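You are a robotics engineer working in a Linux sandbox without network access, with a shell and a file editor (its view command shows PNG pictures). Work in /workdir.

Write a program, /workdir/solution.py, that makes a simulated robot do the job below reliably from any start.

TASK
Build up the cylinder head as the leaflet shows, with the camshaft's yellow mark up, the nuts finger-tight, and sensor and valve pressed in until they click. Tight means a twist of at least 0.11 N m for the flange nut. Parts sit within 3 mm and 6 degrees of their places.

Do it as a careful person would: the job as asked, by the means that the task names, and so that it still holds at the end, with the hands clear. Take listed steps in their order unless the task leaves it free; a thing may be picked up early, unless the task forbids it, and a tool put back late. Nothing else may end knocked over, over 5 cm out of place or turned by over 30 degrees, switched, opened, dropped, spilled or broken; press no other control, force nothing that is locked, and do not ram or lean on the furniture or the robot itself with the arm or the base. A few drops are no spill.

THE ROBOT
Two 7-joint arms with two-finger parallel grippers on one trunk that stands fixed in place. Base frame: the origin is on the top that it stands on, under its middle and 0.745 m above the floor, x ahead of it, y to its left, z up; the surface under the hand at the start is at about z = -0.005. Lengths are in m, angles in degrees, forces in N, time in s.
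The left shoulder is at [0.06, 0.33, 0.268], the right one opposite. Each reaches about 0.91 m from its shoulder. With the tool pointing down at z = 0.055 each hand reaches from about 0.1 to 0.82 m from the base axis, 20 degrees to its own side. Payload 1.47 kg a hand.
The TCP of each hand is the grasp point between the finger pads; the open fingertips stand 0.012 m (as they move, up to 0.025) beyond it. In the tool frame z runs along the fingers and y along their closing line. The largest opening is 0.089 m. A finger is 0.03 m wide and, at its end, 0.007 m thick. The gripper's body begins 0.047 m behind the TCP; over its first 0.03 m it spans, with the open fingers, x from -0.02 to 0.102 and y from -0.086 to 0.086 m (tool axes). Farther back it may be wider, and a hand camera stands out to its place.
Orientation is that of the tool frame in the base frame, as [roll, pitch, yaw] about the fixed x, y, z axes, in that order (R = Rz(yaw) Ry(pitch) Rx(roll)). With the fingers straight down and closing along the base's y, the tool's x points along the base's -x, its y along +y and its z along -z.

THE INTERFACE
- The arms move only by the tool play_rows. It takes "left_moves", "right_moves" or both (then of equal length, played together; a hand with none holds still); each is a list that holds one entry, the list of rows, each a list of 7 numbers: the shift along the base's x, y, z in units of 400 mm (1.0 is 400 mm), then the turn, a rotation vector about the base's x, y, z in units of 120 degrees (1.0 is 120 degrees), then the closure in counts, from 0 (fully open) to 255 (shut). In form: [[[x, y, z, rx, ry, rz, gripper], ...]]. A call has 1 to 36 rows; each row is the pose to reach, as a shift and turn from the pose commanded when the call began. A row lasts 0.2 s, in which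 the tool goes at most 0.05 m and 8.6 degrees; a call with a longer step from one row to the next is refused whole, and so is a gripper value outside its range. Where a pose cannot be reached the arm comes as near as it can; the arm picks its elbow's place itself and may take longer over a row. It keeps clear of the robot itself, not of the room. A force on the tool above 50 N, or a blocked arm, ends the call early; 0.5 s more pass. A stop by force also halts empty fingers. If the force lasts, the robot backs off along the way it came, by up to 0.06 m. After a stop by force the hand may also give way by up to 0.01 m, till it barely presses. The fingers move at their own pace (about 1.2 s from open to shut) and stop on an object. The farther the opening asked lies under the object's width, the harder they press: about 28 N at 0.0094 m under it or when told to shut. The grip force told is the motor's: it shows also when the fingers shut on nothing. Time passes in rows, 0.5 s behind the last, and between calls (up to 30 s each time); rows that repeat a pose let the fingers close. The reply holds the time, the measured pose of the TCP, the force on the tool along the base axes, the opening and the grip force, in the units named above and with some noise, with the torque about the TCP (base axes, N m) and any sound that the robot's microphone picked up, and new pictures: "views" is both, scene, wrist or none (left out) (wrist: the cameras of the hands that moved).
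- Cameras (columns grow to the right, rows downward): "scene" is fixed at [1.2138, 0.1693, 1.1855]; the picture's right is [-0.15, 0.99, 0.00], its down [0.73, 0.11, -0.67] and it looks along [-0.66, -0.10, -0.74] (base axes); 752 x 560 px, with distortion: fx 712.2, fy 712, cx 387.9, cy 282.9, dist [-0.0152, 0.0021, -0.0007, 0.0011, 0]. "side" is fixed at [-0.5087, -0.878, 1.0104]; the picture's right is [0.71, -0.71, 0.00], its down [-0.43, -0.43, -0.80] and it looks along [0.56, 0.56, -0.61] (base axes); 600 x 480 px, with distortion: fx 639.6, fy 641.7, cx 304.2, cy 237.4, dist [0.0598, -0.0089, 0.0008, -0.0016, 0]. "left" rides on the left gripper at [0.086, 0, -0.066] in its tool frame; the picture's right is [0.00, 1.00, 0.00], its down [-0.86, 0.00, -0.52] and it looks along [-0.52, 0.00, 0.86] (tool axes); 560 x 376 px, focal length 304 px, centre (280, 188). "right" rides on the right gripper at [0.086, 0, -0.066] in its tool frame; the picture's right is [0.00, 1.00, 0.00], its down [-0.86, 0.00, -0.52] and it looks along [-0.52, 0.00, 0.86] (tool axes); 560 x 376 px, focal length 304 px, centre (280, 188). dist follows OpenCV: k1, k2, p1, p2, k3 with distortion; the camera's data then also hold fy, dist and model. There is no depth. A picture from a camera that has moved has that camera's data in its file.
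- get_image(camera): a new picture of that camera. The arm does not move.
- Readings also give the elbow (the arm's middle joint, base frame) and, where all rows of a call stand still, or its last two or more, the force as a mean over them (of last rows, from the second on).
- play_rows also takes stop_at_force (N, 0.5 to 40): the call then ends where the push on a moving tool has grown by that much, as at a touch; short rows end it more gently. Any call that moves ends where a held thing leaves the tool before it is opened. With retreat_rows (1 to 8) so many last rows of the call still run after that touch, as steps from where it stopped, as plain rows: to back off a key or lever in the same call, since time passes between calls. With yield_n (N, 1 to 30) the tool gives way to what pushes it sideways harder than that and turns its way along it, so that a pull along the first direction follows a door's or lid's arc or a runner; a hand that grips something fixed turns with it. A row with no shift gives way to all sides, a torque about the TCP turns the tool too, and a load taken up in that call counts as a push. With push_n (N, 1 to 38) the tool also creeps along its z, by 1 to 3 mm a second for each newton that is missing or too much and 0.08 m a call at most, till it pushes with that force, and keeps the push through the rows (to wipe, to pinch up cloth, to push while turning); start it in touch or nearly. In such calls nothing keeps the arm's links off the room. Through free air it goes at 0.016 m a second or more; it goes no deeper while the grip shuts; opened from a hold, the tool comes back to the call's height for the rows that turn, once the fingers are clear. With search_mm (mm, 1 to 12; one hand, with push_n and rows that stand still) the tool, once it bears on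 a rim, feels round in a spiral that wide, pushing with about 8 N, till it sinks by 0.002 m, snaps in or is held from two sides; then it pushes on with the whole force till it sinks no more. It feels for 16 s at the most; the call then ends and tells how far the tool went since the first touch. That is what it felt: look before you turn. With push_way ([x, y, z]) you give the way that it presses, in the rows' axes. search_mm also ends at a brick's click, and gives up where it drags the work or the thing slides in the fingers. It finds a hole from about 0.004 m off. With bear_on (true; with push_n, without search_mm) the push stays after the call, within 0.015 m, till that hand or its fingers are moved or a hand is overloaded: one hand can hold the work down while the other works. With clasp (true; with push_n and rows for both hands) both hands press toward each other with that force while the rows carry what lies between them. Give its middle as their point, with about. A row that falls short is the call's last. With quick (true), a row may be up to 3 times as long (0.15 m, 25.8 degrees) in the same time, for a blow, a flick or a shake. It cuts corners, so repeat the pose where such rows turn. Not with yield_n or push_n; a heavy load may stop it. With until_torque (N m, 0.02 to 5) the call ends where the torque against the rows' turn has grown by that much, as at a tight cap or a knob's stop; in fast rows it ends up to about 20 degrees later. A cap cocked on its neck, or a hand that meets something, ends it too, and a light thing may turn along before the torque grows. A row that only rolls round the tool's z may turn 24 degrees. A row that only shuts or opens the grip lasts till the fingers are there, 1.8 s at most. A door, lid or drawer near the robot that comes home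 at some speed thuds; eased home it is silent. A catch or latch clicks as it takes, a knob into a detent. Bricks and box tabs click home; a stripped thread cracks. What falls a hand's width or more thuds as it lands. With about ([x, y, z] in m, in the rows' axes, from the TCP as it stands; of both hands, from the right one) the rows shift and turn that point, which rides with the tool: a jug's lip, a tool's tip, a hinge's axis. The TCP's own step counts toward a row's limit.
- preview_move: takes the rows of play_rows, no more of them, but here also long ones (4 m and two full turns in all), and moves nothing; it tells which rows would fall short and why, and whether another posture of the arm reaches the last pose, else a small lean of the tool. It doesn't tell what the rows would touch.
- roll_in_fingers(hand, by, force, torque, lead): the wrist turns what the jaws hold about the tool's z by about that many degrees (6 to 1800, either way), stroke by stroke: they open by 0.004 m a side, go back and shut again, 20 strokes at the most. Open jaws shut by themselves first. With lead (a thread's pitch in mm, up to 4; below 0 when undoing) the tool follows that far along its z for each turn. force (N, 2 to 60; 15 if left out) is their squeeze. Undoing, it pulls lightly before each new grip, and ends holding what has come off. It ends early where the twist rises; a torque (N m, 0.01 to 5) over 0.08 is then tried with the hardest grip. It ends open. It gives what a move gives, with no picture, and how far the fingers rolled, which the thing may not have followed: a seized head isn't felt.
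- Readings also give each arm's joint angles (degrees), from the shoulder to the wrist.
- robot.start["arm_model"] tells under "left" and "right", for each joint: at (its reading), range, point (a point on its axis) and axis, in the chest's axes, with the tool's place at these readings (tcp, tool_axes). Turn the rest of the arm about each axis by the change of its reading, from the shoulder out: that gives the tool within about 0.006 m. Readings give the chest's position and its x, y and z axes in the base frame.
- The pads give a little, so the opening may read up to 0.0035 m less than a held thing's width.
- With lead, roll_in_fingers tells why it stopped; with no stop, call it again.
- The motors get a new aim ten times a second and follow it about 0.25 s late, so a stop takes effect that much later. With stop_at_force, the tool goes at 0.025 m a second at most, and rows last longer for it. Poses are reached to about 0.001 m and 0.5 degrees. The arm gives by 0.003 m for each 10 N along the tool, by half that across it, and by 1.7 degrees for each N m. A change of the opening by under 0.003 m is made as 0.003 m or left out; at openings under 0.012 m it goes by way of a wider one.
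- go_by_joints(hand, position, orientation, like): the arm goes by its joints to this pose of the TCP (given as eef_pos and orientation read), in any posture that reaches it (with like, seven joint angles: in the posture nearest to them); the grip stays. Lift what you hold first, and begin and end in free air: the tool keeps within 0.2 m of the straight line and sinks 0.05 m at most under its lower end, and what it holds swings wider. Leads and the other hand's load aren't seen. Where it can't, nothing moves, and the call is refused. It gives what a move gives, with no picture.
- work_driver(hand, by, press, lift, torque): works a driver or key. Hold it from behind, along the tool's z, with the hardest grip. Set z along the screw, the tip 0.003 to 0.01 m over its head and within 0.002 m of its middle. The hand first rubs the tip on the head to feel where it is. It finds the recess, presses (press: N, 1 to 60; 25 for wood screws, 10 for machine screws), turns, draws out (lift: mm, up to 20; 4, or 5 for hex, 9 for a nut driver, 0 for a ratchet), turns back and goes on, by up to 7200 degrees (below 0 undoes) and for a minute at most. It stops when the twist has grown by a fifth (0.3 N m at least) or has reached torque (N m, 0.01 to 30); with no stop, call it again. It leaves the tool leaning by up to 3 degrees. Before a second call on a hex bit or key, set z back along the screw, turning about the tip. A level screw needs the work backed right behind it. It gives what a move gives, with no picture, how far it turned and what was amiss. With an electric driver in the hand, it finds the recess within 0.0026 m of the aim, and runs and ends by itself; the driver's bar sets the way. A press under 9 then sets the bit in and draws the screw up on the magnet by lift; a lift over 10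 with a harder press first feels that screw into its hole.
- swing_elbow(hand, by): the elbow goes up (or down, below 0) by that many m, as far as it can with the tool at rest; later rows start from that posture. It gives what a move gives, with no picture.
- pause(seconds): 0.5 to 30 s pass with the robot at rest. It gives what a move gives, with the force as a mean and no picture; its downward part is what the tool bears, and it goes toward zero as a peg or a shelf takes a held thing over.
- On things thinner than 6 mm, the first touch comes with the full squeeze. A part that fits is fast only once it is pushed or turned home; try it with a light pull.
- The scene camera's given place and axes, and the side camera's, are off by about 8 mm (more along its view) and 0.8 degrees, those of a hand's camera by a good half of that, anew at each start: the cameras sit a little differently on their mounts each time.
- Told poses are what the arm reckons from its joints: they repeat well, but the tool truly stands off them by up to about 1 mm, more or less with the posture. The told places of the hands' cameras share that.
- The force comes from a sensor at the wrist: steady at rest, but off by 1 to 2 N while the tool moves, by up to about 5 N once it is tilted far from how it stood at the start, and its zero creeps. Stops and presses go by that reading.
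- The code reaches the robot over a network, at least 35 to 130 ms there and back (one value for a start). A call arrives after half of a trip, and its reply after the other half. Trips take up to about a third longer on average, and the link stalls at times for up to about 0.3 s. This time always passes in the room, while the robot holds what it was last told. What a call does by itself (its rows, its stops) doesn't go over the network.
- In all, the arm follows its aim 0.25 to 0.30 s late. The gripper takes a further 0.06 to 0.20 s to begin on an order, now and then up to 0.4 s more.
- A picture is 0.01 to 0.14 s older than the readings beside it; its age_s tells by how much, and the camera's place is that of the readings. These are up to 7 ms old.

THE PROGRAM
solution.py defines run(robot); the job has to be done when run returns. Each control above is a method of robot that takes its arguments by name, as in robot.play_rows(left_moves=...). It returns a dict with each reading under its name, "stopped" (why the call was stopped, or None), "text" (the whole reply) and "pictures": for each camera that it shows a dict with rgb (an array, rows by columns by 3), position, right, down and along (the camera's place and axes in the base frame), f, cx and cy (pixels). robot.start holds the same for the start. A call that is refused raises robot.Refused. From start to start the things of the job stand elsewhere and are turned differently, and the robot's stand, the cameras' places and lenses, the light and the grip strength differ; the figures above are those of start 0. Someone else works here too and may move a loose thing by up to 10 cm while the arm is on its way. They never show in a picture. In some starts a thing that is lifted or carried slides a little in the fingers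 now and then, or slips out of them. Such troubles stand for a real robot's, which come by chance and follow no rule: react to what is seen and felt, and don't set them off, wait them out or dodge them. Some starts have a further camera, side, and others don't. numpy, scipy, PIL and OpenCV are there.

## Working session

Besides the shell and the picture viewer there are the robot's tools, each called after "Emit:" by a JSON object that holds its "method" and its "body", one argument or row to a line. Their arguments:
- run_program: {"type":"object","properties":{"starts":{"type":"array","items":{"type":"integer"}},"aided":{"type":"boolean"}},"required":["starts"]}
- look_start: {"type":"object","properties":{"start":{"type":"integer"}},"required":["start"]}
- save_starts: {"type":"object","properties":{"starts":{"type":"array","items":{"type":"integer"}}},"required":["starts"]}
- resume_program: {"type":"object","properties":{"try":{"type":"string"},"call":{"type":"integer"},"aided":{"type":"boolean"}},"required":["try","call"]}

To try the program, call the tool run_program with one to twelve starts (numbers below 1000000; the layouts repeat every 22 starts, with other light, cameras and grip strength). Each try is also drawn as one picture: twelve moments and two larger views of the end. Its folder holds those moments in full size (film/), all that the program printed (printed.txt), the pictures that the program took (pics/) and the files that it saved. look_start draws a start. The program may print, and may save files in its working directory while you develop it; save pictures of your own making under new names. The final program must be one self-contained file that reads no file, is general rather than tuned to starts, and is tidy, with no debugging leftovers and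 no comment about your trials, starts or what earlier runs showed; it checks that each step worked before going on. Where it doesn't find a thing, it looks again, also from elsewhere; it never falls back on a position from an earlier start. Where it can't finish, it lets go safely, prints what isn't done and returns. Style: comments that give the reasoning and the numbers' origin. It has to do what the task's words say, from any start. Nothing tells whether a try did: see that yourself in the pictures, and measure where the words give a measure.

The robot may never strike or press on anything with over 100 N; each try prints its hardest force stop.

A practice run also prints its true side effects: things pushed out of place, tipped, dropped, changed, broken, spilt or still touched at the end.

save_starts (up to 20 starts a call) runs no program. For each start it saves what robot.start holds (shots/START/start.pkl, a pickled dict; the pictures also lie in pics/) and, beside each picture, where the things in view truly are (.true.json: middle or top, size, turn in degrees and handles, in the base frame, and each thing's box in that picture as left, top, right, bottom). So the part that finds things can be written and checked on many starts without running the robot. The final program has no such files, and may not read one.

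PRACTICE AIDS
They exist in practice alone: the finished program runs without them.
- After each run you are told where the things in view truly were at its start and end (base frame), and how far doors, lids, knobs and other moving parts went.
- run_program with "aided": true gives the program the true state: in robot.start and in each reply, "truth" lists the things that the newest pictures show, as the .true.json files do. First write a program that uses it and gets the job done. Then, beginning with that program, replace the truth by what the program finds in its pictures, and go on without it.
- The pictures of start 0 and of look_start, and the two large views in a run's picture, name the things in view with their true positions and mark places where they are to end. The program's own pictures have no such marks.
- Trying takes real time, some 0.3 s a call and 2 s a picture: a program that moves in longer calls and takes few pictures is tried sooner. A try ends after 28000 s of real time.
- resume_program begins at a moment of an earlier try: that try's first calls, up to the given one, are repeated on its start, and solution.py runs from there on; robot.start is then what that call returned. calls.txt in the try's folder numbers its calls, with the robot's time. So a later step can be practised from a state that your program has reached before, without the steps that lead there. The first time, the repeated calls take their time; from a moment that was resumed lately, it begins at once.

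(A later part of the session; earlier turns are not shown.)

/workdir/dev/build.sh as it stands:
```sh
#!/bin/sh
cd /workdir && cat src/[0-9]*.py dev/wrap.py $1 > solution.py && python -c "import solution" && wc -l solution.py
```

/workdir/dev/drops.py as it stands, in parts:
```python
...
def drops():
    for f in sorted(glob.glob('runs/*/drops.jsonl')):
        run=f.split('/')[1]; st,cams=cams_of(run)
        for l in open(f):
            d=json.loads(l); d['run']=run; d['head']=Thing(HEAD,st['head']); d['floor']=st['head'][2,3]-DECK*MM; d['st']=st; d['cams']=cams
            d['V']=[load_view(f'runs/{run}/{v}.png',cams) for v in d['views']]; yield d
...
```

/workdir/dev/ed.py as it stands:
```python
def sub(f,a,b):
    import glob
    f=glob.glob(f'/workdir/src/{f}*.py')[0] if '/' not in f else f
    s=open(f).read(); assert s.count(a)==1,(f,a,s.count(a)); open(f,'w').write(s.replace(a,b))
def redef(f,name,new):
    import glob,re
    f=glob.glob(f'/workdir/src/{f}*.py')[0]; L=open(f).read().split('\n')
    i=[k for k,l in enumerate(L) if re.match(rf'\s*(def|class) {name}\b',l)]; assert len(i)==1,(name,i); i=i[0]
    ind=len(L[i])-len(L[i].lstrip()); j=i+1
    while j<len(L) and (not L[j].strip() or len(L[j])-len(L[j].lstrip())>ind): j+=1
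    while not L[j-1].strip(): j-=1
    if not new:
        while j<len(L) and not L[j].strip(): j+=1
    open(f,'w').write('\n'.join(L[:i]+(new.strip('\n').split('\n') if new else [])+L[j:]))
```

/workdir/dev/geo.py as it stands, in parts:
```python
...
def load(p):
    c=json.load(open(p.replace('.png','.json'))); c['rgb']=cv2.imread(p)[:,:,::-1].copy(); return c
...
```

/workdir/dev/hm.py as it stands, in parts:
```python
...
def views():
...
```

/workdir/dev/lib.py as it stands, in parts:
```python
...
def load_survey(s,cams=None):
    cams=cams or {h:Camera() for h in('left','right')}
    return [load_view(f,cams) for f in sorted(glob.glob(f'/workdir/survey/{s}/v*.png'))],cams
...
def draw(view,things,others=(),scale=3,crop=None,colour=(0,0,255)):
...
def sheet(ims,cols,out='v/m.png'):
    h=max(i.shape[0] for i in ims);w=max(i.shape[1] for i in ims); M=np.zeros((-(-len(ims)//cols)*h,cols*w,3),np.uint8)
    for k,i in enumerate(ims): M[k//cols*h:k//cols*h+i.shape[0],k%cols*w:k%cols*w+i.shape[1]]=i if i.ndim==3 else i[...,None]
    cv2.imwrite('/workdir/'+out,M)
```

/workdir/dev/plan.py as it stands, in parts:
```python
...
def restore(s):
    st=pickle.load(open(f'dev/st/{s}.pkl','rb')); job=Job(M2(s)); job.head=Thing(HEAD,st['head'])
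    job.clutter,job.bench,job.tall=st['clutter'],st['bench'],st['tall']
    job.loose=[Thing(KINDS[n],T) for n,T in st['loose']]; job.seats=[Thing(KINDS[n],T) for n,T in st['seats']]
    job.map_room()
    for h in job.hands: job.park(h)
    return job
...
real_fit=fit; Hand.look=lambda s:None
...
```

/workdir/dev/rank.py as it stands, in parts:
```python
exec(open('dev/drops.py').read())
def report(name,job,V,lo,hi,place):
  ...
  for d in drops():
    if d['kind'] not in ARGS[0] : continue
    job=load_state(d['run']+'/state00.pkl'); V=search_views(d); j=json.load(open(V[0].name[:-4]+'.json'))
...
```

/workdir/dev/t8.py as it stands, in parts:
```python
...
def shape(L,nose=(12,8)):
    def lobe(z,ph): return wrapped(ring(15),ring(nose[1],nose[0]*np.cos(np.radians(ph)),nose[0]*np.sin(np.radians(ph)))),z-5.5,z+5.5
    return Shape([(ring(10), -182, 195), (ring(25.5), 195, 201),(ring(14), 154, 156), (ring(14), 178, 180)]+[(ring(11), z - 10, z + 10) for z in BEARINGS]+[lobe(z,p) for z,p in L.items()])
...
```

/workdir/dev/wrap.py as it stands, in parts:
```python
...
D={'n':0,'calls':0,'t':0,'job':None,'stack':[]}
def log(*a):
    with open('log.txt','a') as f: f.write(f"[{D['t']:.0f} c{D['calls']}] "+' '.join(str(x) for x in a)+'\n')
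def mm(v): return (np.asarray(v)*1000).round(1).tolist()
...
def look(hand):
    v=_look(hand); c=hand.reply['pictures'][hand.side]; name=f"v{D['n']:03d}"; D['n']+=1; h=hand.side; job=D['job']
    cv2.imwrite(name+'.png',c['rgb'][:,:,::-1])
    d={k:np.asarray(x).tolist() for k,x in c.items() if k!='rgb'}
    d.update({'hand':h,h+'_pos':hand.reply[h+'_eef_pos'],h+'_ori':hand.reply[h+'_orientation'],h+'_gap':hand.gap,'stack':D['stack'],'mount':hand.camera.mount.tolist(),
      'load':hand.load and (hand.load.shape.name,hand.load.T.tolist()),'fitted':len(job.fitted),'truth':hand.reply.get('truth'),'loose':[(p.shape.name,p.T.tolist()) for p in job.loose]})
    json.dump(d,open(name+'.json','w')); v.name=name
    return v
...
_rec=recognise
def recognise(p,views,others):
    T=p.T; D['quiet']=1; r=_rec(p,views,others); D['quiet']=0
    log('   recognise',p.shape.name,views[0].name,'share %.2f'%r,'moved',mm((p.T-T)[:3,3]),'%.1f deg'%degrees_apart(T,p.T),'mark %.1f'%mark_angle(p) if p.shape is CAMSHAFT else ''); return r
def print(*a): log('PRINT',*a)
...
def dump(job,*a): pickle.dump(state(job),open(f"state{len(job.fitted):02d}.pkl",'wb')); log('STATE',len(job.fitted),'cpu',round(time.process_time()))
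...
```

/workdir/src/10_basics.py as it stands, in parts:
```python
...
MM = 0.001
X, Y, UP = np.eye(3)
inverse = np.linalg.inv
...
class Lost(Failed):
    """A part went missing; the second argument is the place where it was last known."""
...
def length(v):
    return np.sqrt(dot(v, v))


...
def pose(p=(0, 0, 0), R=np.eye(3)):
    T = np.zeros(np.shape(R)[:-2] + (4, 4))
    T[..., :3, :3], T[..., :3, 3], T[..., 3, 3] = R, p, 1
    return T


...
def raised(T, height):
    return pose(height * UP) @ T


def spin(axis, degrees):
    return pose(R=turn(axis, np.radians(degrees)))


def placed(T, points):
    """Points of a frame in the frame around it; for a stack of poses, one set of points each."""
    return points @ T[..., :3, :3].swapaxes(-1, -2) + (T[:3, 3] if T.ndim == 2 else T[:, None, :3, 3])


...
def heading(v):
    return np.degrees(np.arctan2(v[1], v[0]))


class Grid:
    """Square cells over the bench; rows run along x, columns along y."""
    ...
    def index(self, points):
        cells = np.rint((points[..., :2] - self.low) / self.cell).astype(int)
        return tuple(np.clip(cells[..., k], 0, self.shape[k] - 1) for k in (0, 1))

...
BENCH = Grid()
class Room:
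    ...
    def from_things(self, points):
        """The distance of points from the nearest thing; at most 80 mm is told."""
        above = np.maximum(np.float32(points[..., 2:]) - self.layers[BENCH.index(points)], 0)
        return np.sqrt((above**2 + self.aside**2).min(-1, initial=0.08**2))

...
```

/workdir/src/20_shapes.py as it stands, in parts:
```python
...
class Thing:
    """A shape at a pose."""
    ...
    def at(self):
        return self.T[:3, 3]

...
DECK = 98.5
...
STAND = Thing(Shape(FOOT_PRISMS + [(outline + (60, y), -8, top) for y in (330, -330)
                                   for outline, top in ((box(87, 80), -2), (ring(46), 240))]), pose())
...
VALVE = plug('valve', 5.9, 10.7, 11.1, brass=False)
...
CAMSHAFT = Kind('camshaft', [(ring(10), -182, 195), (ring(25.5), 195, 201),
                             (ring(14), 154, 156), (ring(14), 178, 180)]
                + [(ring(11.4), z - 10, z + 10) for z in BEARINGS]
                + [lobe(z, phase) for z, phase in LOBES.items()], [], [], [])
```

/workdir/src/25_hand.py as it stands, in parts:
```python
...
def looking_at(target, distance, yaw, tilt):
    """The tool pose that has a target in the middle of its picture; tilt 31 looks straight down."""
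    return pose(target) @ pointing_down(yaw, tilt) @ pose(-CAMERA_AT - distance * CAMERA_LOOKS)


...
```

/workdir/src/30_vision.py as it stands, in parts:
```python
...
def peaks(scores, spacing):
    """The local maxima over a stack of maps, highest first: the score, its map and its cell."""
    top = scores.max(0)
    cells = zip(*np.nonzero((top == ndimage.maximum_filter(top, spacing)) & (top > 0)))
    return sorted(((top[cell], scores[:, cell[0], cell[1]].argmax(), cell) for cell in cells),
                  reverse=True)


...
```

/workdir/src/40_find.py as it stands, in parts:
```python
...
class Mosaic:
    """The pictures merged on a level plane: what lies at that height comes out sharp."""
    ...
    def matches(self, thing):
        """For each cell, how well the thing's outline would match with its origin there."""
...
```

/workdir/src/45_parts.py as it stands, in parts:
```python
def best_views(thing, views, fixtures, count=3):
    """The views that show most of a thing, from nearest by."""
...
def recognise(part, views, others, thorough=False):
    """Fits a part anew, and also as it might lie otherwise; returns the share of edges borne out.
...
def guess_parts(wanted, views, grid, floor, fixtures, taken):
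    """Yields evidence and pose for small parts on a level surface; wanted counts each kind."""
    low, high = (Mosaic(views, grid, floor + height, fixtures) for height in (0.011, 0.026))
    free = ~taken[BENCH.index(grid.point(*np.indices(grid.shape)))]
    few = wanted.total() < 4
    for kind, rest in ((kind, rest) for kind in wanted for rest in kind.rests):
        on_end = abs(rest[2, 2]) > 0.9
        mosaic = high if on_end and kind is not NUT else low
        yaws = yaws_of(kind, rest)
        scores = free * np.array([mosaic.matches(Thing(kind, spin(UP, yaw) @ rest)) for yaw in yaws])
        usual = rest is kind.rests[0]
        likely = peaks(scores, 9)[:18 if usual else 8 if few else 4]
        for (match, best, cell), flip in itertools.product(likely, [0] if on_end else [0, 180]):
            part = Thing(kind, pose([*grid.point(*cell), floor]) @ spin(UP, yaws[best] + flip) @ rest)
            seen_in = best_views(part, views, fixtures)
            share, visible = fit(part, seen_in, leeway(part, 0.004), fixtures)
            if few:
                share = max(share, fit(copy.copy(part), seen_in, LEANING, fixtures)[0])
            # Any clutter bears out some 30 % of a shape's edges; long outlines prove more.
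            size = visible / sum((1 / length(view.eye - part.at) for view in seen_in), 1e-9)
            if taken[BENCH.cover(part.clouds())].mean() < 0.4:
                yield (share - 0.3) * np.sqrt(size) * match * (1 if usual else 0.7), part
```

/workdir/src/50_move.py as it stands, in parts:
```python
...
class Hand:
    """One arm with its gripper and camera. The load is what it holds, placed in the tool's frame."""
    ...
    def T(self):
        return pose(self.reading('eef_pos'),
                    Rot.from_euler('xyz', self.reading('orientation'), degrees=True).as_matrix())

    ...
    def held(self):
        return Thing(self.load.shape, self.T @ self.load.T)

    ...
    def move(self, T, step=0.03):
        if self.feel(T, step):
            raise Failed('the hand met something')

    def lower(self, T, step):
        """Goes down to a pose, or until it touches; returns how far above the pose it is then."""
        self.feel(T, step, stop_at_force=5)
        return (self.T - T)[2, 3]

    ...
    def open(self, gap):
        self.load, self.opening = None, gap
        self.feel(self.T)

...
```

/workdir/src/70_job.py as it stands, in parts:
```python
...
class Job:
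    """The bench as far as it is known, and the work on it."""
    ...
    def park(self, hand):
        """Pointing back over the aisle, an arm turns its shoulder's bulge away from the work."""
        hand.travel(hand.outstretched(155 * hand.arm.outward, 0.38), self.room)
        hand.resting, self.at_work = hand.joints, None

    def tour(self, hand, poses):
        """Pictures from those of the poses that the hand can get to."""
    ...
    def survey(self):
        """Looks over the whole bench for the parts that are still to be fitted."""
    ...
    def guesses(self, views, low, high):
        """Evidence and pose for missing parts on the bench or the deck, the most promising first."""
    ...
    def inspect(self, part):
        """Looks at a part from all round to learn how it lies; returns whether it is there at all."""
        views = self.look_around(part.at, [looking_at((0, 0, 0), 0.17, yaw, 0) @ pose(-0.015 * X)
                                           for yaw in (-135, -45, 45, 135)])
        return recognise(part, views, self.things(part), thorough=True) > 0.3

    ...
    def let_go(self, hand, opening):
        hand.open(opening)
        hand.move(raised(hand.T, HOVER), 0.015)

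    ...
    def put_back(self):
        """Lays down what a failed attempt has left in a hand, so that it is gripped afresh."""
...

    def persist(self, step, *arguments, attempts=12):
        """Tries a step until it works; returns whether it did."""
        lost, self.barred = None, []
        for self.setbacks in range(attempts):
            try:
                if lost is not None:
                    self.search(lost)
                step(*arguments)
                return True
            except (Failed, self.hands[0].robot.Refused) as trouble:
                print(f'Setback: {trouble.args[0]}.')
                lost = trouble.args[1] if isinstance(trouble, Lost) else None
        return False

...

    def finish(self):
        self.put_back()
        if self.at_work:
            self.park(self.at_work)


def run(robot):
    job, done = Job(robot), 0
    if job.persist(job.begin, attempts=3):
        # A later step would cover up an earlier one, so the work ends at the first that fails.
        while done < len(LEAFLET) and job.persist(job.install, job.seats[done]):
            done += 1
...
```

```bash
cd /workdir; sed -i "s/if d\['kind'\] not in ARGS\[0\] :/if d['kind'] not in ARGS[0] or not d['views']:/" dev/rank.py; cat > /tmp/c.py <<'E'
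exec(open('dev/drops.py').read())
ims=[]
s=106; job=restore(6); st=pickle.load(open(f'dev/st/6.pkl','rb'))
for h,c in zip(job.hands,st['cams']): h.camera.__dict__.update(c)
V,_=load_survey(s,{h.side:h.camera for h in job.hands})
p=Thing(VALVE,job.head.T@pose(np.array([-88,122,-DECK+10.7])*MM)@spin(UP,180)@spin(X,90))
B=best_views(p,V,[job.head],6); print(recognise(p,B[:4],[job.head],True),(inverse(job.head.T)@p.T).round(3))
sheet([draw(v,[p],[job.head],scale=4,crop=50) for v in B],3)
g=Grid(p.at[:2]-.1,p.at[:2]+.1); m=Mosaic(V,g,job.floor+.011,[job.head,STAND]); sc=m.matches(Thing(VALVE,pose(R=p.T[:3,:3])@pose())); print(sc[47:54,47:54].round(2),sc.max(),job.tall[BENCH.index(p.at)],job.clutter[BENCH.index(p.at)])
E
export OMP_NUM_THREADS=1 OPENBLAS_NUM_THREADS=1; (timeout 400 python /tmp/c.py > /tmp/o1 2>&1 & timeout 400 python dev/rank.py 'flange nut valve sensor inlet tappet' > /tmp/o2 2>&1; wait); cat /tmp/o1 /tmp/o2 | cut -c1-230
```

```text
0.4636906521836731 [[-0.997 -0.058 -0.041 -0.083]
 [-0.041  0.003  0.999  0.121]
 [-0.058  0.998 -0.005 -0.083]
 [ 0.     0.     0.     1.   ]]
[[-0.03 -0.03 -0.01  0.01  0.02  0.   -0.02]
 [-0.    0.01  0.05  0.1   0.11  0.08  0.04]
 [ 0.05  0.07  0.15  0.22  0.24  0.19  0.11]
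 [ 0.07  0.12  0.22  0.3   0.31  0.24  0.14]
 [ 0.08  0.11  0.22  0.3   0.3   0.23  0.13]
 [ 0.08  0.1   0.17  0.25  0.26  0.21  0.13]
 [ 0.08  0.09  0.14  0.22  0.25  0.21  0.13]] 0.3072329 False 0.0
035_start0 050 inlet tappet False 4s *3.58@227,19,-85 0.49@57,153,15 0.23 0.20 0.18 0.16
035_start0 083 inlet tappet False 4s 0.62@170,112,-85 0.32@27,-86,12 0.06
035_start1 058 valve False 3s 0.58@0,418,-87
035_start1 088 inlet tappet True 4s *0.82@53,-420,-83 0.13@-95,-232,-83 0.11 0.06
035_start10 037 flange nut True 6s *0.96@-130,-376,-92 0.18@-66,-22,7 0.15 0.13 0.07 0.05
035_start11 066 valve False 3s *0.99@19,698,-87
035_start13 056 sensor False 3s 0.55@-68,-444,-85
035_start13 067 flange nut True 6s *1.15@209,355,-90 0.22@81,145,-90 0.09 0.05 0.05
035_start20 037 flange nut True 6s *2.49@273,151,-92 0.15@80,116,-92 0.08 0.06
035_start20 065 valve False 5s 1.23@158,134,-87
035_start3 072 inlet tappet False 4s *2.84@264,-115,-85 0.17@23,-103,12
035_start4 055 inlet tappet True 4s 0.43@24,73,12 *0.32@280,98,-83 0.15 0.14 0.13
035_start7 058 valve False 6s 0.78@5,-344,-87
```

View /workdir/v/m.png

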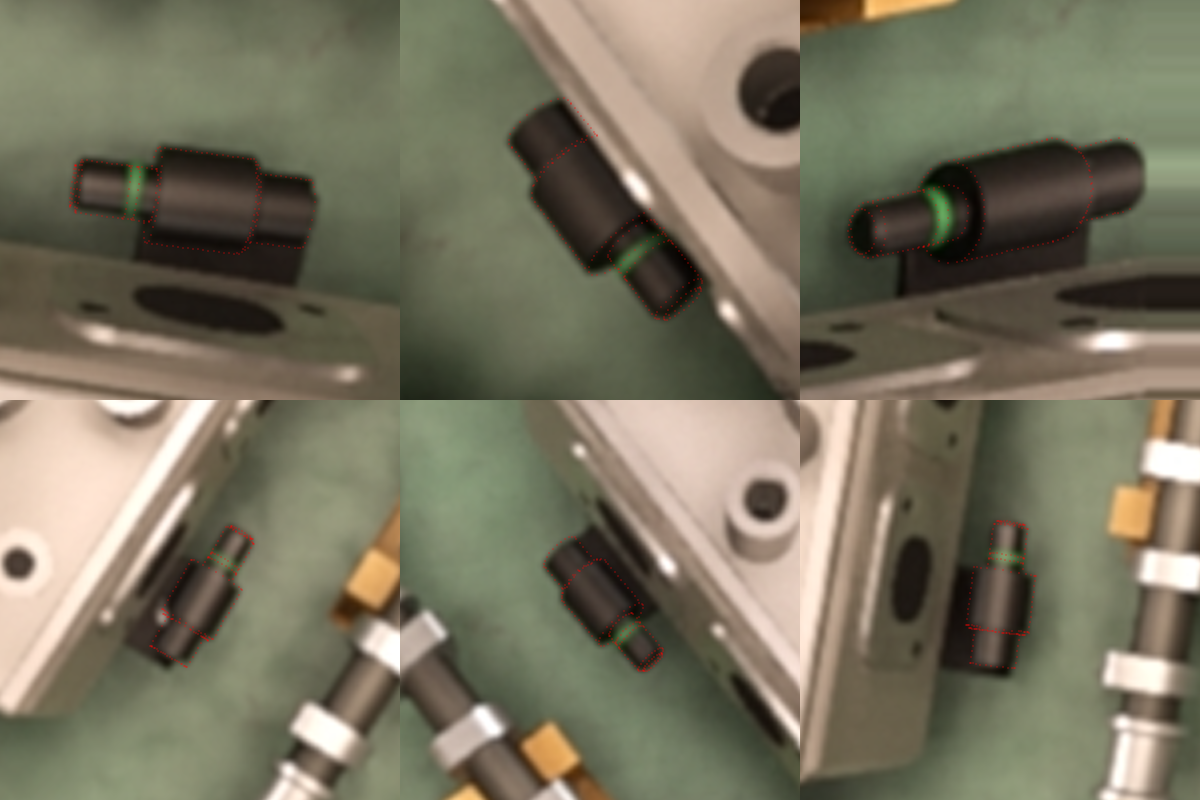

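```bash
cd /workdir; cat > /tmp/c.py <<'E'
exec(open('dev/drops.py').read())
s=106; job=restore(6); st=pickle.load(open(f'dev/st/6.pkl','rb'))
for h,c in zip(job.hands,st['cams']): h.camera.__dict__.update(c)
V,_=load_survey(s,{h.side:h.camera for h in job.hands})
at=placed(job.head.T,np.array([-83,121,-83])*MM)
def fit(p,*a):
    r=real_fit(p,*a)
    if length(p.at-at)<.025: print(np.round(r,2),(placed(inverse(job.head.T),p.at)*1e3).round(),round(heading(p.T[:3,2])))
    return r
job.guesses(V,(-0.04,-0.74),(0.78,0.78))
E
timeout 400 python /tmp/c.py
```

```text
[  0.18 680.29] [-74. 125. -88.] 106
[  0.18 803.83] [-78. 122. -81.] 107
[  0.21 705.28] [-74. 121. -88.] -71
[  0.22 656.88] [-73. 122. -87.] -63
[  0.16 516.01] [-73. 132. -88.] -106
[  0.2  500.12] [-73. 134. -94.] -120
[  0.23 583.97] [-72. 134. -88.] 77
[  0.24 602.9 ] [-74. 133. -86.] 75
```

```bash
cd /workdir; cat > /tmp/e.py <<'E'
exec(open('dev/ed.py').read())
sub('45',"likely = peaks(scores, 9)[:18 if usual else 8 if few else 4]","likely = peaks(scores, 5)[:30 if usual else 10] if few else peaks(scores, 9)[:18 if usual else 4]")
E
python /tmp/e.py; export OMP_NUM_THREADS=1 OPENBLAS_NUM_THREADS=1; (timeout 400 python /tmp/c.py > /tmp/o1 2>&1 & timeout 400 python dev/rank.py v > /tmp/o2 2>&1; wait); cat /tmp/o1 /tmp/o2 | cut -c1-230
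```

```text
[  0.18 680.29] [-74. 125. -88.] 106
[  0.18 803.83] [-78. 122. -81.] 107
[  0.21 705.28] [-74. 121. -88.] -71
[  0.22 656.88] [-73. 122. -87.] -63
[  0.16 516.01] [-73. 132. -88.] -106
[  0.2  500.12] [-73. 134. -94.] -120
[  0.23 583.97] [-72. 134. -88.] 77
[  0.24 602.9 ] [-74. 133. -86.] 75
[  0.27 866.61] [-81. 119. -88.] -81
[  0.31 865.02] [-82. 118. -85.] -81
[  0.38 876.02] [-82. 122. -88.] 94
[  0.46 878.43] [-83. 122. -83.] 95
112 13s *0.40@83,153,-87 0.23@-75,-119,-87 0.18 0.17
106 14s *0.40@-81,121,-87
116 13s *0.65@-93,90,-87 0.07@-76,115,-87
115 13s *1.20@80,93,-87 0.69@-76,-135,-87 0.05
102 13s *1.36@115,111,-87
```

```bash
cd /workdir; cat > /tmp/e.py <<'E'
exec(open('dev/ed.py').read())
redef('70','finish','''
    def finish(self):
        """Leaves the hands empty and clear. A load that has no way back is set down where it is."""
        for hand in self.hands:
            if hand.load and self.setbacks > 6:
                hand.lower(raised(hand.T, self.floor - hand.held.at[2]), 0.005)
                self.let_go(hand, hand.gap + 0.008)
        self.put_back()
        if self.at_work:
            self.park(self.at_work)
''')
sub('70',"attempts=12","attempts=16")
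sub('dev/wrap.py',"""def recognise(p,views,others):
    T=p.T; D['quiet']=1; r=_rec(p,views,others); D['quiet']=0
    log('   recognise',p.shape.name,views[0].name,'share %.2f'%r,""","""def recognise(p,views,others,thorough=False):
    T=p.T; D['quiet']=1; r=_rec(p,views,others,thorough); D['quiet']=0
    tr=[(mm(t['centre']-p.at),t['tilt']) for t in D.get('truth') or [] if t['name']==p.shape.name and math.dist(t['centre'],p.at)<.02 and p.shape is not CAMSHAFT]
    log('   INSPECT' if thorough else '   recognise',p.shape.name,*[v.name for v in views[:1]],*([len(views),mm(p.at)] if thorough else []),'tilt %.0f'%np.degrees(np.arccos(p.T[2,2].clip(-1,1))),'true',*tr,'share %.2f'%r,""")
sub('dev/wrap.py',"    json.dump(d,open(name+'.json','w')); v.name=name","    json.dump(d,open(name+'.json','w')); v.name=name; D['truth']=d['truth']")
E
python /tmp/e.py; cat > dev/x36.py <<'E'

P_DROP=.2
def _run(robot):
    job=D['job']=Job(robot); job.persist(job.begin,attempts=3)
    rng=np.random.default_rng(int(abs(job.head.at[0])*1e7)); S={'when':None}
    def drop(hand):
        log('INJECT',S['when'],hand.load.shape.name,mm(hand.held.at)); S['when']=None; at=hand.held.at; hand.open(hand.gap+.012); raise Lost('injected drop',at)
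    _go,_cl,_call=Hand.go_by_joints,Job.check_load,Hand.call
    def go(hand,goal):
        if hand.load and S['when']=='way':
            _go(hand,hand.joints+(goal-hand.joints)*rng.uniform(.15,.6)); drop(hand)
        return _go(hand,goal)
    def cl(job,hand):
        _cl(job,hand)
        if S['when']=='lift':
            with contextlib.suppress(Failed):
                if job.room.from_things(hand.T[:3,3])>.075: hand.move(raised(hand.T,.02)@spin(Y,20*(abs(hand.T[2,2])>.9)))
            drop(hand)
        if S['when']=='hover' and 'bring' in D['stack']: drop(hand)
    def call(hand,control,**k):
        r=_call(hand,control,**k)
        if control=='roll_in_fingers' and S['short'] and hand.gap>.012: raise StopIteration
        return r
    _ti=Job.tighten
    def ti(job,hand,T):
        z=hand.T[2,3]
        try: _ti(job,hand,T)
        except StopIteration: log('   short nut sank',mm(z-hand.T[2,3])); job.let_go(hand,hand.gap)
    Hand.go_by_joints,Job.check_load,Hand.call,Job.tighten=go,cl,call,ti
    for n,seat in enumerate(job.seats):
        S['short']=n>12
        S['when']=rng.choice(['lift','way','hover'],p=[.35,.55,.1]) if rng.uniform()<P_DROP*(1.5 if n>8 else .8) and D['t']<500+110*n and seat.shape is not CAMSHAFT else None
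        if D['t']>3000: log('PRINT out of dev time at',n); break
        if not job.persist(job.install,seat,attempts=6):
            log('PRINT GAVE UP',seat.shape.name)
            if seat not in job.fitted: job.fitted.append(seat)
    job.persist(job.put_back,attempts=2)
    job.tour(job.at_work or job.hands[0],[job.head.T@looking_at((0,0,.03),.33,0,10)])
    log('PRINT tilts',[t['tilt'] for t in D['truth'] or []])
    job.persist(job.finish)
E
dev/build.sh dev/x36.py; timeout 200 python dev/plan.py 15 | grep -v 'tappet\|into\|nut' | cut -c1-150
```

```text
2035 solution.py
layout 15
  pick camshaft [ 0.137 -0.077  0.015] left yaw -77 lean 8 open+ 12 crowd 137
  pick bearing cap [ 0.33  -0.524  0.009] right yaw -48 lean 0 open+ 12 crowd 0
  pick bearing cap [ 0.408 -0.295  0.009] right yaw -48 lean 0 open+ 12 crowd 22
  pick bearing cap [ 0.152 -0.383  0.009] right yaw -33 lean 40 open+ 12 crowd 16
  LAY bearing cap [ 0.512 -0.077  0.027] yaw 57 lean 40
  pick bearing cap [ 0.51  -0.08   0.009] right yaw 57 lean 0 open+ 12 crowd 0
  pick valve [0.438 0.029 0.007] right yaw 1 lean 0 open+ 12 crowd 4
  LAY valve [ 0.525 -0.097  0.028] yaw -29 lean 0
  pick valve [ 0.51  -0.08   0.007] right yaw -108 lean -45 open+ 12 crowd 0
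  pick sensor [0.439 0.351 0.01 ] left yaw -65 lean -45 open+ 12 crowd 0
  cpu 58 {'J': 143, 'r': 381} H 20 20 22 22 22 22 22 23 23 24 24 24 24 24 25 25 27 29 legs 46
```

Emit:
{"method": "run_program", "body": {
  "starts": [22,23,24,25,26,27,28,29,32,33,37,38],
  "aided": true
}}

```text
start 22: the program crashed; ended at 204 s after 96 calls; force stops 0; side effects: none; picture: runs/036_start22/film.png
truly, at the start (base frame, m): exhaust tappet middle [0.234, 0.34, 0.008], turned -69.0 degrees; inlet tappet middle [0.353, 0.438, 0.008], turned -10.0 degrees; inlet tappet middle [0.509, 0.204, 0.008], turned 87.0 degrees; exhaust tappet middle [0.29, 0.315, 0.008], turned 175.0 degrees; exhaust tappet middle [0.259, 0.554, 0.008], turned -17.0 degrees; inlet tappet middle [0.538, 0.354, 0.008], turned 62.0 degrees; inlet tappet middle [0.244, 0.267, 0.008], turned 120.0 degrees; exhaust tappet middle [0.243, 0.401, 0.008], turned -116.0 degrees; camshaft middle [0.108, 0.014, 0.034], turned -96.0 degrees; bearing cap middle [0.505, -0.094, 0.008], turned 160.0 degrees; bearing cap middle [0.176, -0.196, 0.008], turned 164.0 degrees; bearing cap middle [0.241, -0.265, 0.008], turned -153.0 degrees; flange nut middle [0.439, -0.03, 0.001], turned -34.0 degrees; flange nut middle [0.352, -0.483, 0.001], turned -48.0 degrees; flange nut middle [0.17, -0.403, 0.001], turned 45.0 degrees; flange nut middle [0.299, -0.314, 0.001], turned -20.0 degrees
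truly, at the end (base frame, m): exhaust tappet middle [0.234, 0.34, 0.008], turned -69.0 degrees; inlet tappet middle [0.353, 0.438, 0.008], turned -10.0 degrees; inlet tappet middle [0.509, 0.204, 0.008], turned 87.0 degrees; exhaust tappet middle [0.29, 0.315, 0.008], turned 175.0 degrees; exhaust tappet middle [0.259, 0.554, 0.008], turned -17.0 degrees; inlet tappet middle [0.538, 0.354, 0.008], turned 62.0 degrees; inlet tappet middle [0.244, 0.267, 0.008], turned 120.0 degrees; exhaust tappet middle [0.243, 0.401, 0.008], turned -116.0 degrees; camshaft middle [0.108, 0.014, 0.034], turned -96.0 degrees; bearing cap middle [0.505, -0.094, 0.008], turned 160.0 degrees; bearing cap middle [0.176, -0.196, 0.008], turned 164.0 degrees; bearing cap middle [0.241, -0.265, 0.008], turned -153.0 degrees; flange nut middle [0.439, -0.03, 0.001], turned -34.0 degrees; flange nut middle [0.352, -0.483, 0.001], turned -48.0 degrees; flange nut middle [0.17, -0.403, 0.001], turned 45.0 degrees; flange nut middle [0.299, -0.314, 0.001], turned -20.0 degrees
  return _methods._mean(a, axis=axis, dtype=dtype,
  ret = ret.dtype.type(ret / rcount)
Traceback (most recent call last):
  File "solution.py", line 1993, in run
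    try: _run(Spy(robot))
         ~~~~^^^^^^^^^^^^
  File "solution.py", line 2029, in _run
    if not job.persist(job.install,seat,attempts=6):
           ~~~~~~~~~~~^^^^^^^^^^^^^^^^^^^^^^^^^^^^^
  File "solution.py", line 1864, in persist
    step(*arguments)
    ~~~~^^^^^^^^^^^^
  File "solution.py", line 1954, in g
    try: r=f(job,*a,**k)
           ~^^^^^^^^^^^^
  File "solution.py", line 1842, in install
    hand = self.fetch(seat)
  File "solution.py", line 1747, in fetch
    self.pick(*way)
    ~~~~~~~~~^^^^^^
  File "solution.py", line 1954, in g
    try: r=f(job,*a,**k)
           ~^^^^^^^^^^^^
  File "solution.py", line 1645, in pick
    self.hover(hand, grasp.T)
    ~~~~~~~~~~^^^^^^^^^^^^^^^
  File "solution.py", line 1634, in hover
    hand.travel(raised(T, HOVER), self.room, hand.stance(T, self.room))
    ~~~~~~~~~~~^^^^^^^^^^^^^^^^^^^^^^^^^^^^^^^^^^^^^^^^^^^^^^^^^^^^^^^^
  File "solution.py", line 1166, in travel
    self.swing(stance, room)
    ~~~~~~~~~~^^^^^^^^^^^^^^
  File "solution.py", line 1189, in swing
    if a == 1 and self.go_by_joints(postures[following[here]]):
                  ~~~~~~~~~~~~~~~~~^^^^^^^^^^^^^^^^^^^^^^^^^^^
  File "solution.py", line 2007, in go
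    return _go(hand,goal)
  File "solution.py", line 1225, in go_by_joints
    stopped = self.call(
TypeError: _run.<locals>.call() got multiple values for argument 'hand'

start 23: the program crashed; ended at 168 s after 80 calls; force stops 0; side effects: none; picture: runs/036_start23/film.png
truly, at the start (base frame, m): exhaust tappet middle [0.526, -0.007, 0.005], turned -27.0 degrees; inlet tappet middle [0.388, 0.398, 0.005], turned -88.0 degrees; inlet tappet middle [0.637, 0.174, 0.005], turned 163.0 degrees; exhaust tappet middle [0.401, 0.553, 0.005], turned -21.0 degrees; exhaust tappet middle [0.585, 0.325, 0.005], turned 105.0 degrees; inlet tappet middle [0.356, 0.615, 0.005], turned 144.0 degrees; inlet tappet middle [0.271, 0.369, 0.005], turned -42.0 degrees; exhaust tappet middle [0.393, 0.501, 0.005], turned 104.0 degrees; camshaft middle [0.14, 0.092, 0.012], turned -94.0 degrees; bearing cap middle [0.24, -0.167, 0.005], turned -109.0 degrees; bearing cap middle [0.156, -0.225, 0.005], turned -153.0 degrees; bearing cap middle [0.379, -0.223, 0.005], turned -160.0 degrees; flange nut middle [0.263, -0.382, -0.002], turned -67.0 degrees; flange nut middle [0.398, -0.32, -0.002], turned 157.0 degrees; flange nut middle [0.023, -0.231, -0.002], turned 62.0 degrees; flange nut middle [0.26, 0.104, -0.002], turned -41.0 degrees
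truly, at the end (base frame, m): exhaust tappet middle [0.526, -0.007, 0.005], turned -27.0 degrees; inlet tappet middle [0.388, 0.398, 0.005], turned -88.0 degrees; inlet tappet middle [0.637, 0.174, 0.005], turned 163.0 degrees; exhaust tappet middle [0.401, 0.553, 0.005], turned -21.0 degrees; exhaust tappet middle [0.585, 0.325, 0.005], turned 105.0 degrees; inlet tappet middle [0.356, 0.615, 0.005], turned 144.0 degrees; inlet tappet middle [0.271, 0.369, 0.005], turned -42.0 degrees; exhaust tappet middle [0.393, 0.501, 0.005], turned 104.0 degrees; camshaft middle [0.14, 0.092, 0.012], turned -94.0 degrees; bearing cap middle [0.24, -0.167, 0.005], turned -109.0 degrees; bearing cap middle [0.156, -0.225, 0.005], turned -153.0 degrees; bearing cap middle [0.379, -0.223, 0.005], turned -160.0 degrees; flange nut middle [0.263, -0.382, -0.002], turned -67.0 degrees; flange nut middle [0.398, -0.32, -0.002], turned 157.0 degrees; flange nut middle [0.023, -0.231, -0.002], turned 62.0 degrees; flange nut middle [0.26, 0.104, -0.002], turned -41.0 degrees
Traceback (most recent call last):
  File "solution.py", line 1993, in run
    try: _run(Spy(robot))
         ~~~~^^^^^^^^^^^^
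  File "solution.py", line 2029, in _run
    if not job.persist(job.install,seat,attempts=6):
           ~~~~~~~~~~~^^^^^^^^^^^^^^^^^^^^^^^^^^^^^
  File "solution.py", line 1864, in persist
    step(*arguments)
    ~~~~^^^^^^^^^^^^
  File "solution.py", line 1954, in g
    try: r=f(job,*a,**k)
           ~^^^^^^^^^^^^
  File "solution.py", line 1842, in install
    hand = self.fetch(seat)
  File "solution.py", line 1747, in fetch
    self.pick(*way)
    ~~~~~~~~~^^^^^^
  File "solution.py", line 1954, in g
    try: r=f(job,*a,**k)
           ~^^^^^^^^^^^^
  File "solution.py", line 1645, in pick
    self.hover(hand, grasp.T)
    ~~~~~~~~~~^^^^^^^^^^^^^^^
  File "solution.py", line 1634, in hover
    hand.travel(raised(T, HOVER), self.room, hand.stance(T, self.room))
    ~~~~~~~~~~~^^^^^^^^^^^^^^^^^^^^^^^^^^^^^^^^^^^^^^^^^^^^^^^^^^^^^^^^
  File "solution.py", line 1166, in travel
    self.swing(stance, room)
    ~~~~~~~~~~^^^^^^^^^^^^^^
  File "solution.py", line 1189, in swing
    if a == 1 and self.go_by_joints(postures[following[here]]):
                  ~~~~~~~~~~~~~~~~~^^^^^^^^^^^^^^^^^^^^^^^^^^^
  File "solution.py", line 2007, in go
    return _go(hand,goal)
  File "solution.py", line 1225, in go_by_joints
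    stopped = self.call(
TypeError: _run.<locals>.call() got multiple values for argument 'hand'

start 24: the program crashed; ended at 204 s after 127 calls; force stops 0; side effects: none; picture: runs/036_start24/film.png
truly, at the start (base frame, m): exhaust tappet middle [0.287, 0.274, 0.005], turned -43.0 degrees; inlet tappet middle [0.543, 0.318, 0.005], turned 33.0 degrees; inlet tappet middle [0.417, 0.49, 0.005], turned -31.0 degrees; exhaust tappet middle [0.316, 0.093, 0.005], turned 89.0 degrees; exhaust tappet middle [0.34, 0.585, 0.005], turned 145.0 degrees; inlet tappet middle [0.311, 0.344, 0.005], turned -153.0 degrees; inlet tappet middle [0.102, 0.505, 0.005], turned -49.0 degrees; exhaust tappet middle [0.542, 0.48, 0.005], turned 169.0 degrees; camshaft middle [0.136, -0.015, 0.013], turned 79.0 degrees; bearing cap middle [0.396, -0.235, 0.005], turned 101.0 degrees; bearing cap middle [0.366, -0.122, 0.005], turned -63.0 degrees; bearing cap middle [0.424, -0.341, 0.005], turned -107.0 degrees; flange nut middle [0.261, -0.275, -0.002], turned -96.0 degrees; flange nut middle [0.229, -0.028, -0.002], turned 108.0 degrees; flange nut middle [0.563, -0.02, -0.002], turned 127.0 degrees; flange nut middle [0.179, -0.047, -0.002], turned -70.0 degrees
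truly, at the end (base frame, m): exhaust tappet middle [0.287, 0.274, 0.005], turned -43.0 degrees; inlet tappet middle [0.543, 0.318, 0.005], turned 33.0 degrees; inlet tappet middle [0.417, 0.49, 0.005], turned -31.0 degrees; exhaust tappet middle [0.316, 0.093, 0.005], turned 89.0 degrees; exhaust tappet middle [0.34, 0.585, 0.005], turned 145.0 degrees; inlet tappet middle [0.311, 0.344, 0.005], turned -153.0 degrees; inlet tappet middle [0.102, 0.505, 0.005], turned -49.0 degrees; exhaust tappet middle [0.542, 0.48, 0.005], turned 169.0 degrees; camshaft middle [0.136, -0.015, 0.013], turned 79.0 degrees; bearing cap middle [0.396, -0.235, 0.005], turned 101.0 degrees; bearing cap middle [0.366, -0.122, 0.005], turned -63.0 degrees; bearing cap middle [0.424, -0.341, 0.005], turned -107.0 degrees; flange nut middle [0.261, -0.275, -0.002], turned -96.0 degrees; flange nut middle [0.229, -0.028, -0.002], turned 108.0 degrees; flange nut middle [0.563, -0.02, -0.002], turned 127.0 degrees; flange nut middle [0.179, -0.047, -0.002], turned -70.0 degrees
Traceback (most recent call last):
  File "solution.py", line 1993, in run
    try: _run(Spy(robot))
         ~~~~^^^^^^^^^^^^
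  File "solution.py", line 2029, in _run
    if not job.persist(job.install,seat,attempts=6):
           ~~~~~~~~~~~^^^^^^^^^^^^^^^^^^^^^^^^^^^^^
  File "solution.py", line 1864, in persist
    step(*arguments)
    ~~~~^^^^^^^^^^^^
  File "solution.py", line 1954, in g
    try: r=f(job,*a,**k)
           ~^^^^^^^^^^^^
  File "solution.py", line 1842, in install
    hand = self.fetch(seat)
  File "solution.py", line 1747, in fetch
    self.pick(*way)
    ~~~~~~~~~^^^^^^
  File "solution.py", line 1954, in g
    try: r=f(job,*a,**k)
           ~^^^^^^^^^^^^
  File "solution.py", line 1645, in pick
    self.hover(hand, grasp.T)
    ~~~~~~~~~~^^^^^^^^^^^^^^^
  File "solution.py", line 1632, in hover
    self.use(hand)
    ~~~~~~~~^^^^^^
  File "solution.py", line 1415, in use
    self.park(hand.other)
    ~~~~~~~~~^^^^^^^^^^^^
  File "solution.py", line 1420, in park
    hand.travel(hand.outstretched(155 * hand.arm.outward, 0.38), self.room)
    ~~~~~~~~~~~^^^^^^^^^^^^^^^^^^^^^^^^^^^^^^^^^^^^^^^^^^^^^^^^^^^^^^^^^^^^
  File "solution.py", line 1166, in travel
    self.swing(stance, room)
    ~~~~~~~~~~^^^^^^^^^^^^^^
  File "solution.py", line 1189, in swing
    if a == 1 and self.go_by_joints(postures[following[here]]):
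                  ~~~~~~~~~~~~~~~~~^^^^^^^^^^^^^^^^^^^^^^^^^^^
  File "solution.py", line 2007, in go
    return _go(hand,goal)
  File "solution.py", line 1225, in go_by_joints
    stopped = self.call(
TypeError: _run.<locals>.call() got multiple values for argument 'hand'

start 25: the program crashed; ended at 213 s after 106 calls; force stops 0; side effects: none; picture: runs/036_start25/film.png
truly, at the start (base frame, m): exhaust tappet middle [0.332, 0.46, 0.008], turned 111.0 degrees; inlet tappet middle [0.434, 0.089, 0.008], turned 177.0 degrees; inlet tappet middle [0.55, 0.368, 0.008], turned -46.0 degrees; exhaust tappet middle [0.147, 0.163, 0.008], turned 32.0 degrees; exhaust tappet middle [0.567, 0.236, 0.008], turned -116.0 degrees; inlet tappet middle [0.509, 0.16, 0.008], turned 80.0 degrees; inlet tappet middle [0.073, 0.246, 0.008], turned 109.0 degrees; exhaust tappet middle [0.354, 0.389, 0.008], turned -59.0 degrees; camshaft middle [0.242, 0.055, 0.034], turned -94.0 degrees; bearing cap middle [0.362, -0.311, 0.008], turned 71.0 degrees; bearing cap middle [0.334, -0.462, 0.008], turned -12.0 degrees; bearing cap middle [0.155, -0.259, 0.008], turned 62.0 degrees; flange nut middle [0.085, -0.155, 0.001], turned 10.0 degrees; flange nut middle [0.237, -0.424, 0.001], turned -54.0 degrees; flange nut middle [0.231, -0.231, 0.001], turned 177.0 degrees; flange nut middle [0.302, -0.253, 0.001], turned -108.0 degrees
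truly, at the end (base frame, m): exhaust tappet middle [0.332, 0.46, 0.008], turned 111.0 degrees; inlet tappet middle [0.434, 0.089, 0.008], turned 177.0 degrees; inlet tappet middle [0.55, 0.368, 0.008], turned -46.0 degrees; exhaust tappet middle [0.147, 0.163, 0.008], turned 32.0 degrees; exhaust tappet middle [0.567, 0.236, 0.008], turned -116.0 degrees; inlet tappet middle [0.509, 0.16, 0.008], turned 80.0 degrees; inlet tappet middle [0.073, 0.246, 0.008], turned 109.0 degrees; exhaust tappet middle [0.354, 0.389, 0.008], turned -59.0 degrees; camshaft middle [0.242, 0.055, 0.034], turned -94.0 degrees; bearing cap middle [0.362, -0.311, 0.008], turned 71.0 degrees; bearing cap middle [0.334, -0.462, 0.008], turned -12.0 degrees; bearing cap middle [0.155, -0.259, 0.008], turned 62.0 degrees; flange nut middle [0.085, -0.155, 0.001], turned 10.0 degrees; flange nut middle [0.237, -0.424, 0.001], turned -54.0 degrees; flange nut middle [0.231, -0.231, 0.001], turned 177.0 degrees; flange nut middle [0.302, -0.253, 0.001], turned -108.0 degrees
Traceback (most recent call last):
  File "solution.py", line 1993, in run
    try: _run(Spy(robot))
         ~~~~^^^^^^^^^^^^
  File "solution.py", line 2029, in _run
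    if not job.persist(job.install,seat,attempts=6):
           ~~~~~~~~~~~^^^^^^^^^^^^^^^^^^^^^^^^^^^^^
  File "solution.py", line 1864, in persist
    step(*arguments)
    ~~~~^^^^^^^^^^^^
  File "solution.py", line 1954, in g
    try: r=f(job,*a,**k)
           ~^^^^^^^^^^^^
  File "solution.py", line 1842, in install
    hand = self.fetch(seat)
  File "solution.py", line 1747, in fetch
    self.pick(*way)
    ~~~~~~~~~^^^^^^
  File "solution.py", line 1954, in g
    try: r=f(job,*a,**k)
           ~^^^^^^^^^^^^
  File "solution.py", line 1645, in pick
    self.hover(hand, grasp.T)
    ~~~~~~~~~~^^^^^^^^^^^^^^^
  File "solution.py", line 1632, in hover
    self.use(hand)
    ~~~~~~~~^^^^^^
  File "solution.py", line 1415, in use
    self.park(hand.other)
    ~~~~~~~~~^^^^^^^^^^^^
  File "solution.py", line 1420, in park
    hand.travel(hand.outstretched(155 * hand.arm.outward, 0.38), self.room)
    ~~~~~~~~~~~^^^^^^^^^^^^^^^^^^^^^^^^^^^^^^^^^^^^^^^^^^^^^^^^^^^^^^^^^^^^
  File "solution.py", line 1166, in travel
    self.swing(stance, room)
    ~~~~~~~~~~^^^^^^^^^^^^^^
  File "solution.py", line 1189, in swing
    if a == 1 and self.go_by_joints(postures[following[here]]):
                  ~~~~~~~~~~~~~~~~~^^^^^^^^^^^^^^^^^^^^^^^^^^^
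  File "solution.py", line 2007, in go
    return _go(hand,goal)
  File "solution.py", line 1225, in go_by_joints
    stopped = self.call(
TypeError: _run.<locals>.call() got multiple values for argument 'hand'

start 26: the program crashed; ended at 170 s after 81 calls; force stops 0; side effects: none; picture: runs/036_start26/film.png
truly, at the start (base frame, m): exhaust tappet middle [0.443, 0.486, 0.01], turned -101.0 degrees; inlet tappet middle [0.281, 0.142, 0.01], turned 2.0 degrees; inlet tappet middle [0.184, 0.388, 0.01], turned -166.0 degrees; exhaust tappet middle [0.342, 0.438, 0.01], turned -62.0 degrees; exhaust tappet middle [0.26, 0.47, 0.01], turned -146.0 degrees; inlet tappet middle [0.551, 0.205, 0.01], turned -151.0 degrees; inlet tappet middle [0.51, 0.304, 0.01], turned -61.0 degrees; exhaust tappet middle [0.387, 0.387, 0.01], turned 160.0 degrees; camshaft middle [0.205, 0.082, 0.037], turned -90.0 degrees; bearing cap middle [0.512, 0.055, 0.01], turned 11.0 degrees; bearing cap middle [0.353, -0.18, 0.01], turned -16.0 degrees; bearing cap middle [0.231, -0.355, 0.01], turned -74.0 degrees; flange nut middle [0.338, -0.367, 0.003], turned 109.0 degrees; flange nut middle [0.156, -0.161, 0.003], turned -81.0 degrees; flange nut middle [0.433, -0.214, 0.003], turned 35.0 degrees; flange nut middle [0.498, -0.213, 0.003], turned 160.0 degrees
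truly, at the end (base frame, m): exhaust tappet middle [0.443, 0.486, 0.01], turned -101.0 degrees; inlet tappet middle [0.281, 0.142, 0.01], turned 2.0 degrees; inlet tappet middle [0.184, 0.388, 0.01], turned -166.0 degrees; exhaust tappet middle [0.342, 0.438, 0.01], turned -62.0 degrees; exhaust tappet middle [0.26, 0.47, 0.01], turned -146.0 degrees; inlet tappet middle [0.551, 0.205, 0.01], turned -151.0 degrees; inlet tappet middle [0.51, 0.304, 0.01], turned -61.0 degrees; exhaust tappet middle [0.387, 0.387, 0.01], turned 160.0 degrees; camshaft middle [0.205, 0.082, 0.037], turned -90.0 degrees; bearing cap middle [0.512, 0.055, 0.01], turned 11.0 degrees; bearing cap middle [0.353, -0.18, 0.01], turned -16.0 degrees; bearing cap middle [0.231, -0.355, 0.01], turned -74.0 degrees; flange nut middle [0.338, -0.367, 0.003], turned 109.0 degrees; flange nut middle [0.156, -0.161, 0.003], turned -81.0 degrees; flange nut middle [0.433, -0.214, 0.003], turned 35.0 degrees; flange nut middle [0.498, -0.213, 0.003], turned 160.0 degrees
Traceback (most recent call last):
  File "solution.py", line 1993, in run
    try: _run(Spy(robot))
         ~~~~^^^^^^^^^^^^
  File "solution.py", line 2029, in _run
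    if not job.persist(job.install,seat,attempts=6):
           ~~~~~~~~~~~^^^^^^^^^^^^^^^^^^^^^^^^^^^^^
  File "solution.py", line 1864, in persist
    step(*arguments)
    ~~~~^^^^^^^^^^^^
  File "solution.py", line 1954, in g
    try: r=f(job,*a,**k)
           ~^^^^^^^^^^^^
  File "solution.py", line 1842, in install
    hand = self.fetch(seat)
  File "solution.py", line 1747, in fetch
    self.pick(*way)
    ~~~~~~~~~^^^^^^
  File "solution.py", line 1954, in g
    try: r=f(job,*a,**k)
           ~^^^^^^^^^^^^
  File "solution.py", line 1645, in pick
    self.hover(hand, grasp.T)
    ~~~~~~~~~~^^^^^^^^^^^^^^^
  File "solution.py", line 1634, in hover
    hand.travel(raised(T, HOVER), self.room, hand.stance(T, self.room))
    ~~~~~~~~~~~^^^^^^^^^^^^^^^^^^^^^^^^^^^^^^^^^^^^^^^^^^^^^^^^^^^^^^^^
  File "solution.py", line 1166, in travel
    self.swing(stance, room)
    ~~~~~~~~~~^^^^^^^^^^^^^^
  File "solution.py", line 1189, in swing
    if a == 1 and self.go_by_joints(postures[following[here]]):
                  ~~~~~~~~~~~~~~~~~^^^^^^^^^^^^^^^^^^^^^^^^^^^
  File "solution.py", line 2007, in go
    return _go(hand,goal)
  File "solution.py", line 1225, in go_by_joints
    stopped = self.call(
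TypeError: _run.<locals>.call() got multiple values for argument 'hand'

start 27: the program crashed; ended at 170 s after 81 calls; force stops 0; side effects: none; picture: runs/036_start27/film.png
truly, at the start (base frame, m): exhaust tappet middle [0.515, 0.429, 0.007], turned -71.0 degrees; inlet tappet middle [0.402, 0.6, 0.007], turned 8.0 degrees; inlet tappet middle [0.538, 0.064, 0.007], turned 19.0 degrees; exhaust tappet middle [0.275, 0.33, 0.007], turned 112.0 degrees; exhaust tappet middle [0.219, 0.378, 0.007], turned -161.0 degrees; inlet tappet middle [0.307, 0.471, 0.007], turned -100.0 degrees; inlet tappet middle [0.313, 0.275, 0.007], turned -111.0 degrees; exhaust tappet middle [0.394, 0.539, 0.007], turned -175.0 degrees; camshaft middle [0.145, -0.028, 0.019], turned -82.0 degrees; bearing cap middle [0.213, -0.42, 0.008], turned 77.0 degrees; bearing cap middle [0.318, -0.398, 0.008], turned 25.0 degrees; bearing cap middle [0.409, -0.424, 0.008], turned -89.0 degrees; flange nut middle [0.482, -0.021, 0.0], turned -170.0 degrees; flange nut middle [0.333, -0.186, 0.0], turned -10.0 degrees; flange nut middle [0.421, -0.175, 0.0], turned -104.0 degrees; flange nut middle [0.23, -0.22, 0.0], turned 24.0 degrees
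truly, at the end (base frame, m): exhaust tappet middle [0.515, 0.429, 0.007], turned -71.0 degrees; inlet tappet middle [0.402, 0.6, 0.007], turned 8.0 degrees; inlet tappet middle [0.538, 0.064, 0.007], turned 19.0 degrees; exhaust tappet middle [0.275, 0.33, 0.007], turned 112.0 degrees; exhaust tappet middle [0.219, 0.378, 0.007], turned -161.0 degrees; inlet tappet middle [0.307, 0.471, 0.007], turned -100.0 degrees; inlet tappet middle [0.313, 0.275, 0.007], turned -111.0 degrees; exhaust tappet middle [0.394, 0.539, 0.007], turned -175.0 degrees; camshaft middle [0.145, -0.028, 0.019], turned -82.0 degrees; bearing cap middle [0.213, -0.42, 0.008], turned 77.0 degrees; bearing cap middle [0.318, -0.398, 0.008], turned 25.0 degrees; bearing cap middle [0.409, -0.424, 0.008], turned -89.0 degrees; flange nut middle [0.482, -0.021, 0.0], turned -170.0 degrees; flange nut middle [0.333, -0.186, 0.0], turned -10.0 degrees; flange nut middle [0.421, -0.175, 0.0], turned -104.0 degrees; flange nut middle [0.23, -0.22, 0.0], turned 24.0 degrees
Traceback (most recent call last):
  File "solution.py", line 1993, in run
    try: _run(Spy(robot))
         ~~~~^^^^^^^^^^^^
  File "solution.py", line 2029, in _run
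    if not job.persist(job.install,seat,attempts=6):
           ~~~~~~~~~~~^^^^^^^^^^^^^^^^^^^^^^^^^^^^^
  File "solution.py", line 1864, in persist
    step(*arguments)
    ~~~~^^^^^^^^^^^^
  File "solution.py", line 1954, in g
    try: r=f(job,*a,**k)
           ~^^^^^^^^^^^^
  File "solution.py", line 1842, in install
    hand = self.fetch(seat)
  File "solution.py", line 1747, in fetch
    self.pick(*way)
    ~~~~~~~~~^^^^^^
  File "solution.py", line 1954, in g
    try: r=f(job,*a,**k)
           ~^^^^^^^^^^^^
  File "solution.py", line 1645, in pick
    self.hover(hand, grasp.T)
    ~~~~~~~~~~^^^^^^^^^^^^^^^
  File "solution.py", line 1634, in hover
    hand.travel(raised(T, HOVER), self.room, hand.stance(T, self.room))
    ~~~~~~~~~~~^^^^^^^^^^^^^^^^^^^^^^^^^^^^^^^^^^^^^^^^^^^^^^^^^^^^^^^^
  File "solution.py", line 1166, in travel
    self.swing(stance, room)
    ~~~~~~~~~~^^^^^^^^^^^^^^
  File "solution.py", line 1189, in swing
    if a == 1 and self.go_by_joints(postures[following[here]]):
                  ~~~~~~~~~~~~~~~~~^^^^^^^^^^^^^^^^^^^^^^^^^^^
  File "solution.py", line 2007, in go
    return _go(hand,goal)
  File "solution.py", line 1225, in go_by_joints
    stopped = self.call(
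TypeError: _run.<locals>.call() got multiple values for argument 'hand'

start 28: the program crashed; ended at 212 s after 104 calls; force stops 0; side effects: none; picture: runs/036_start28/film.png
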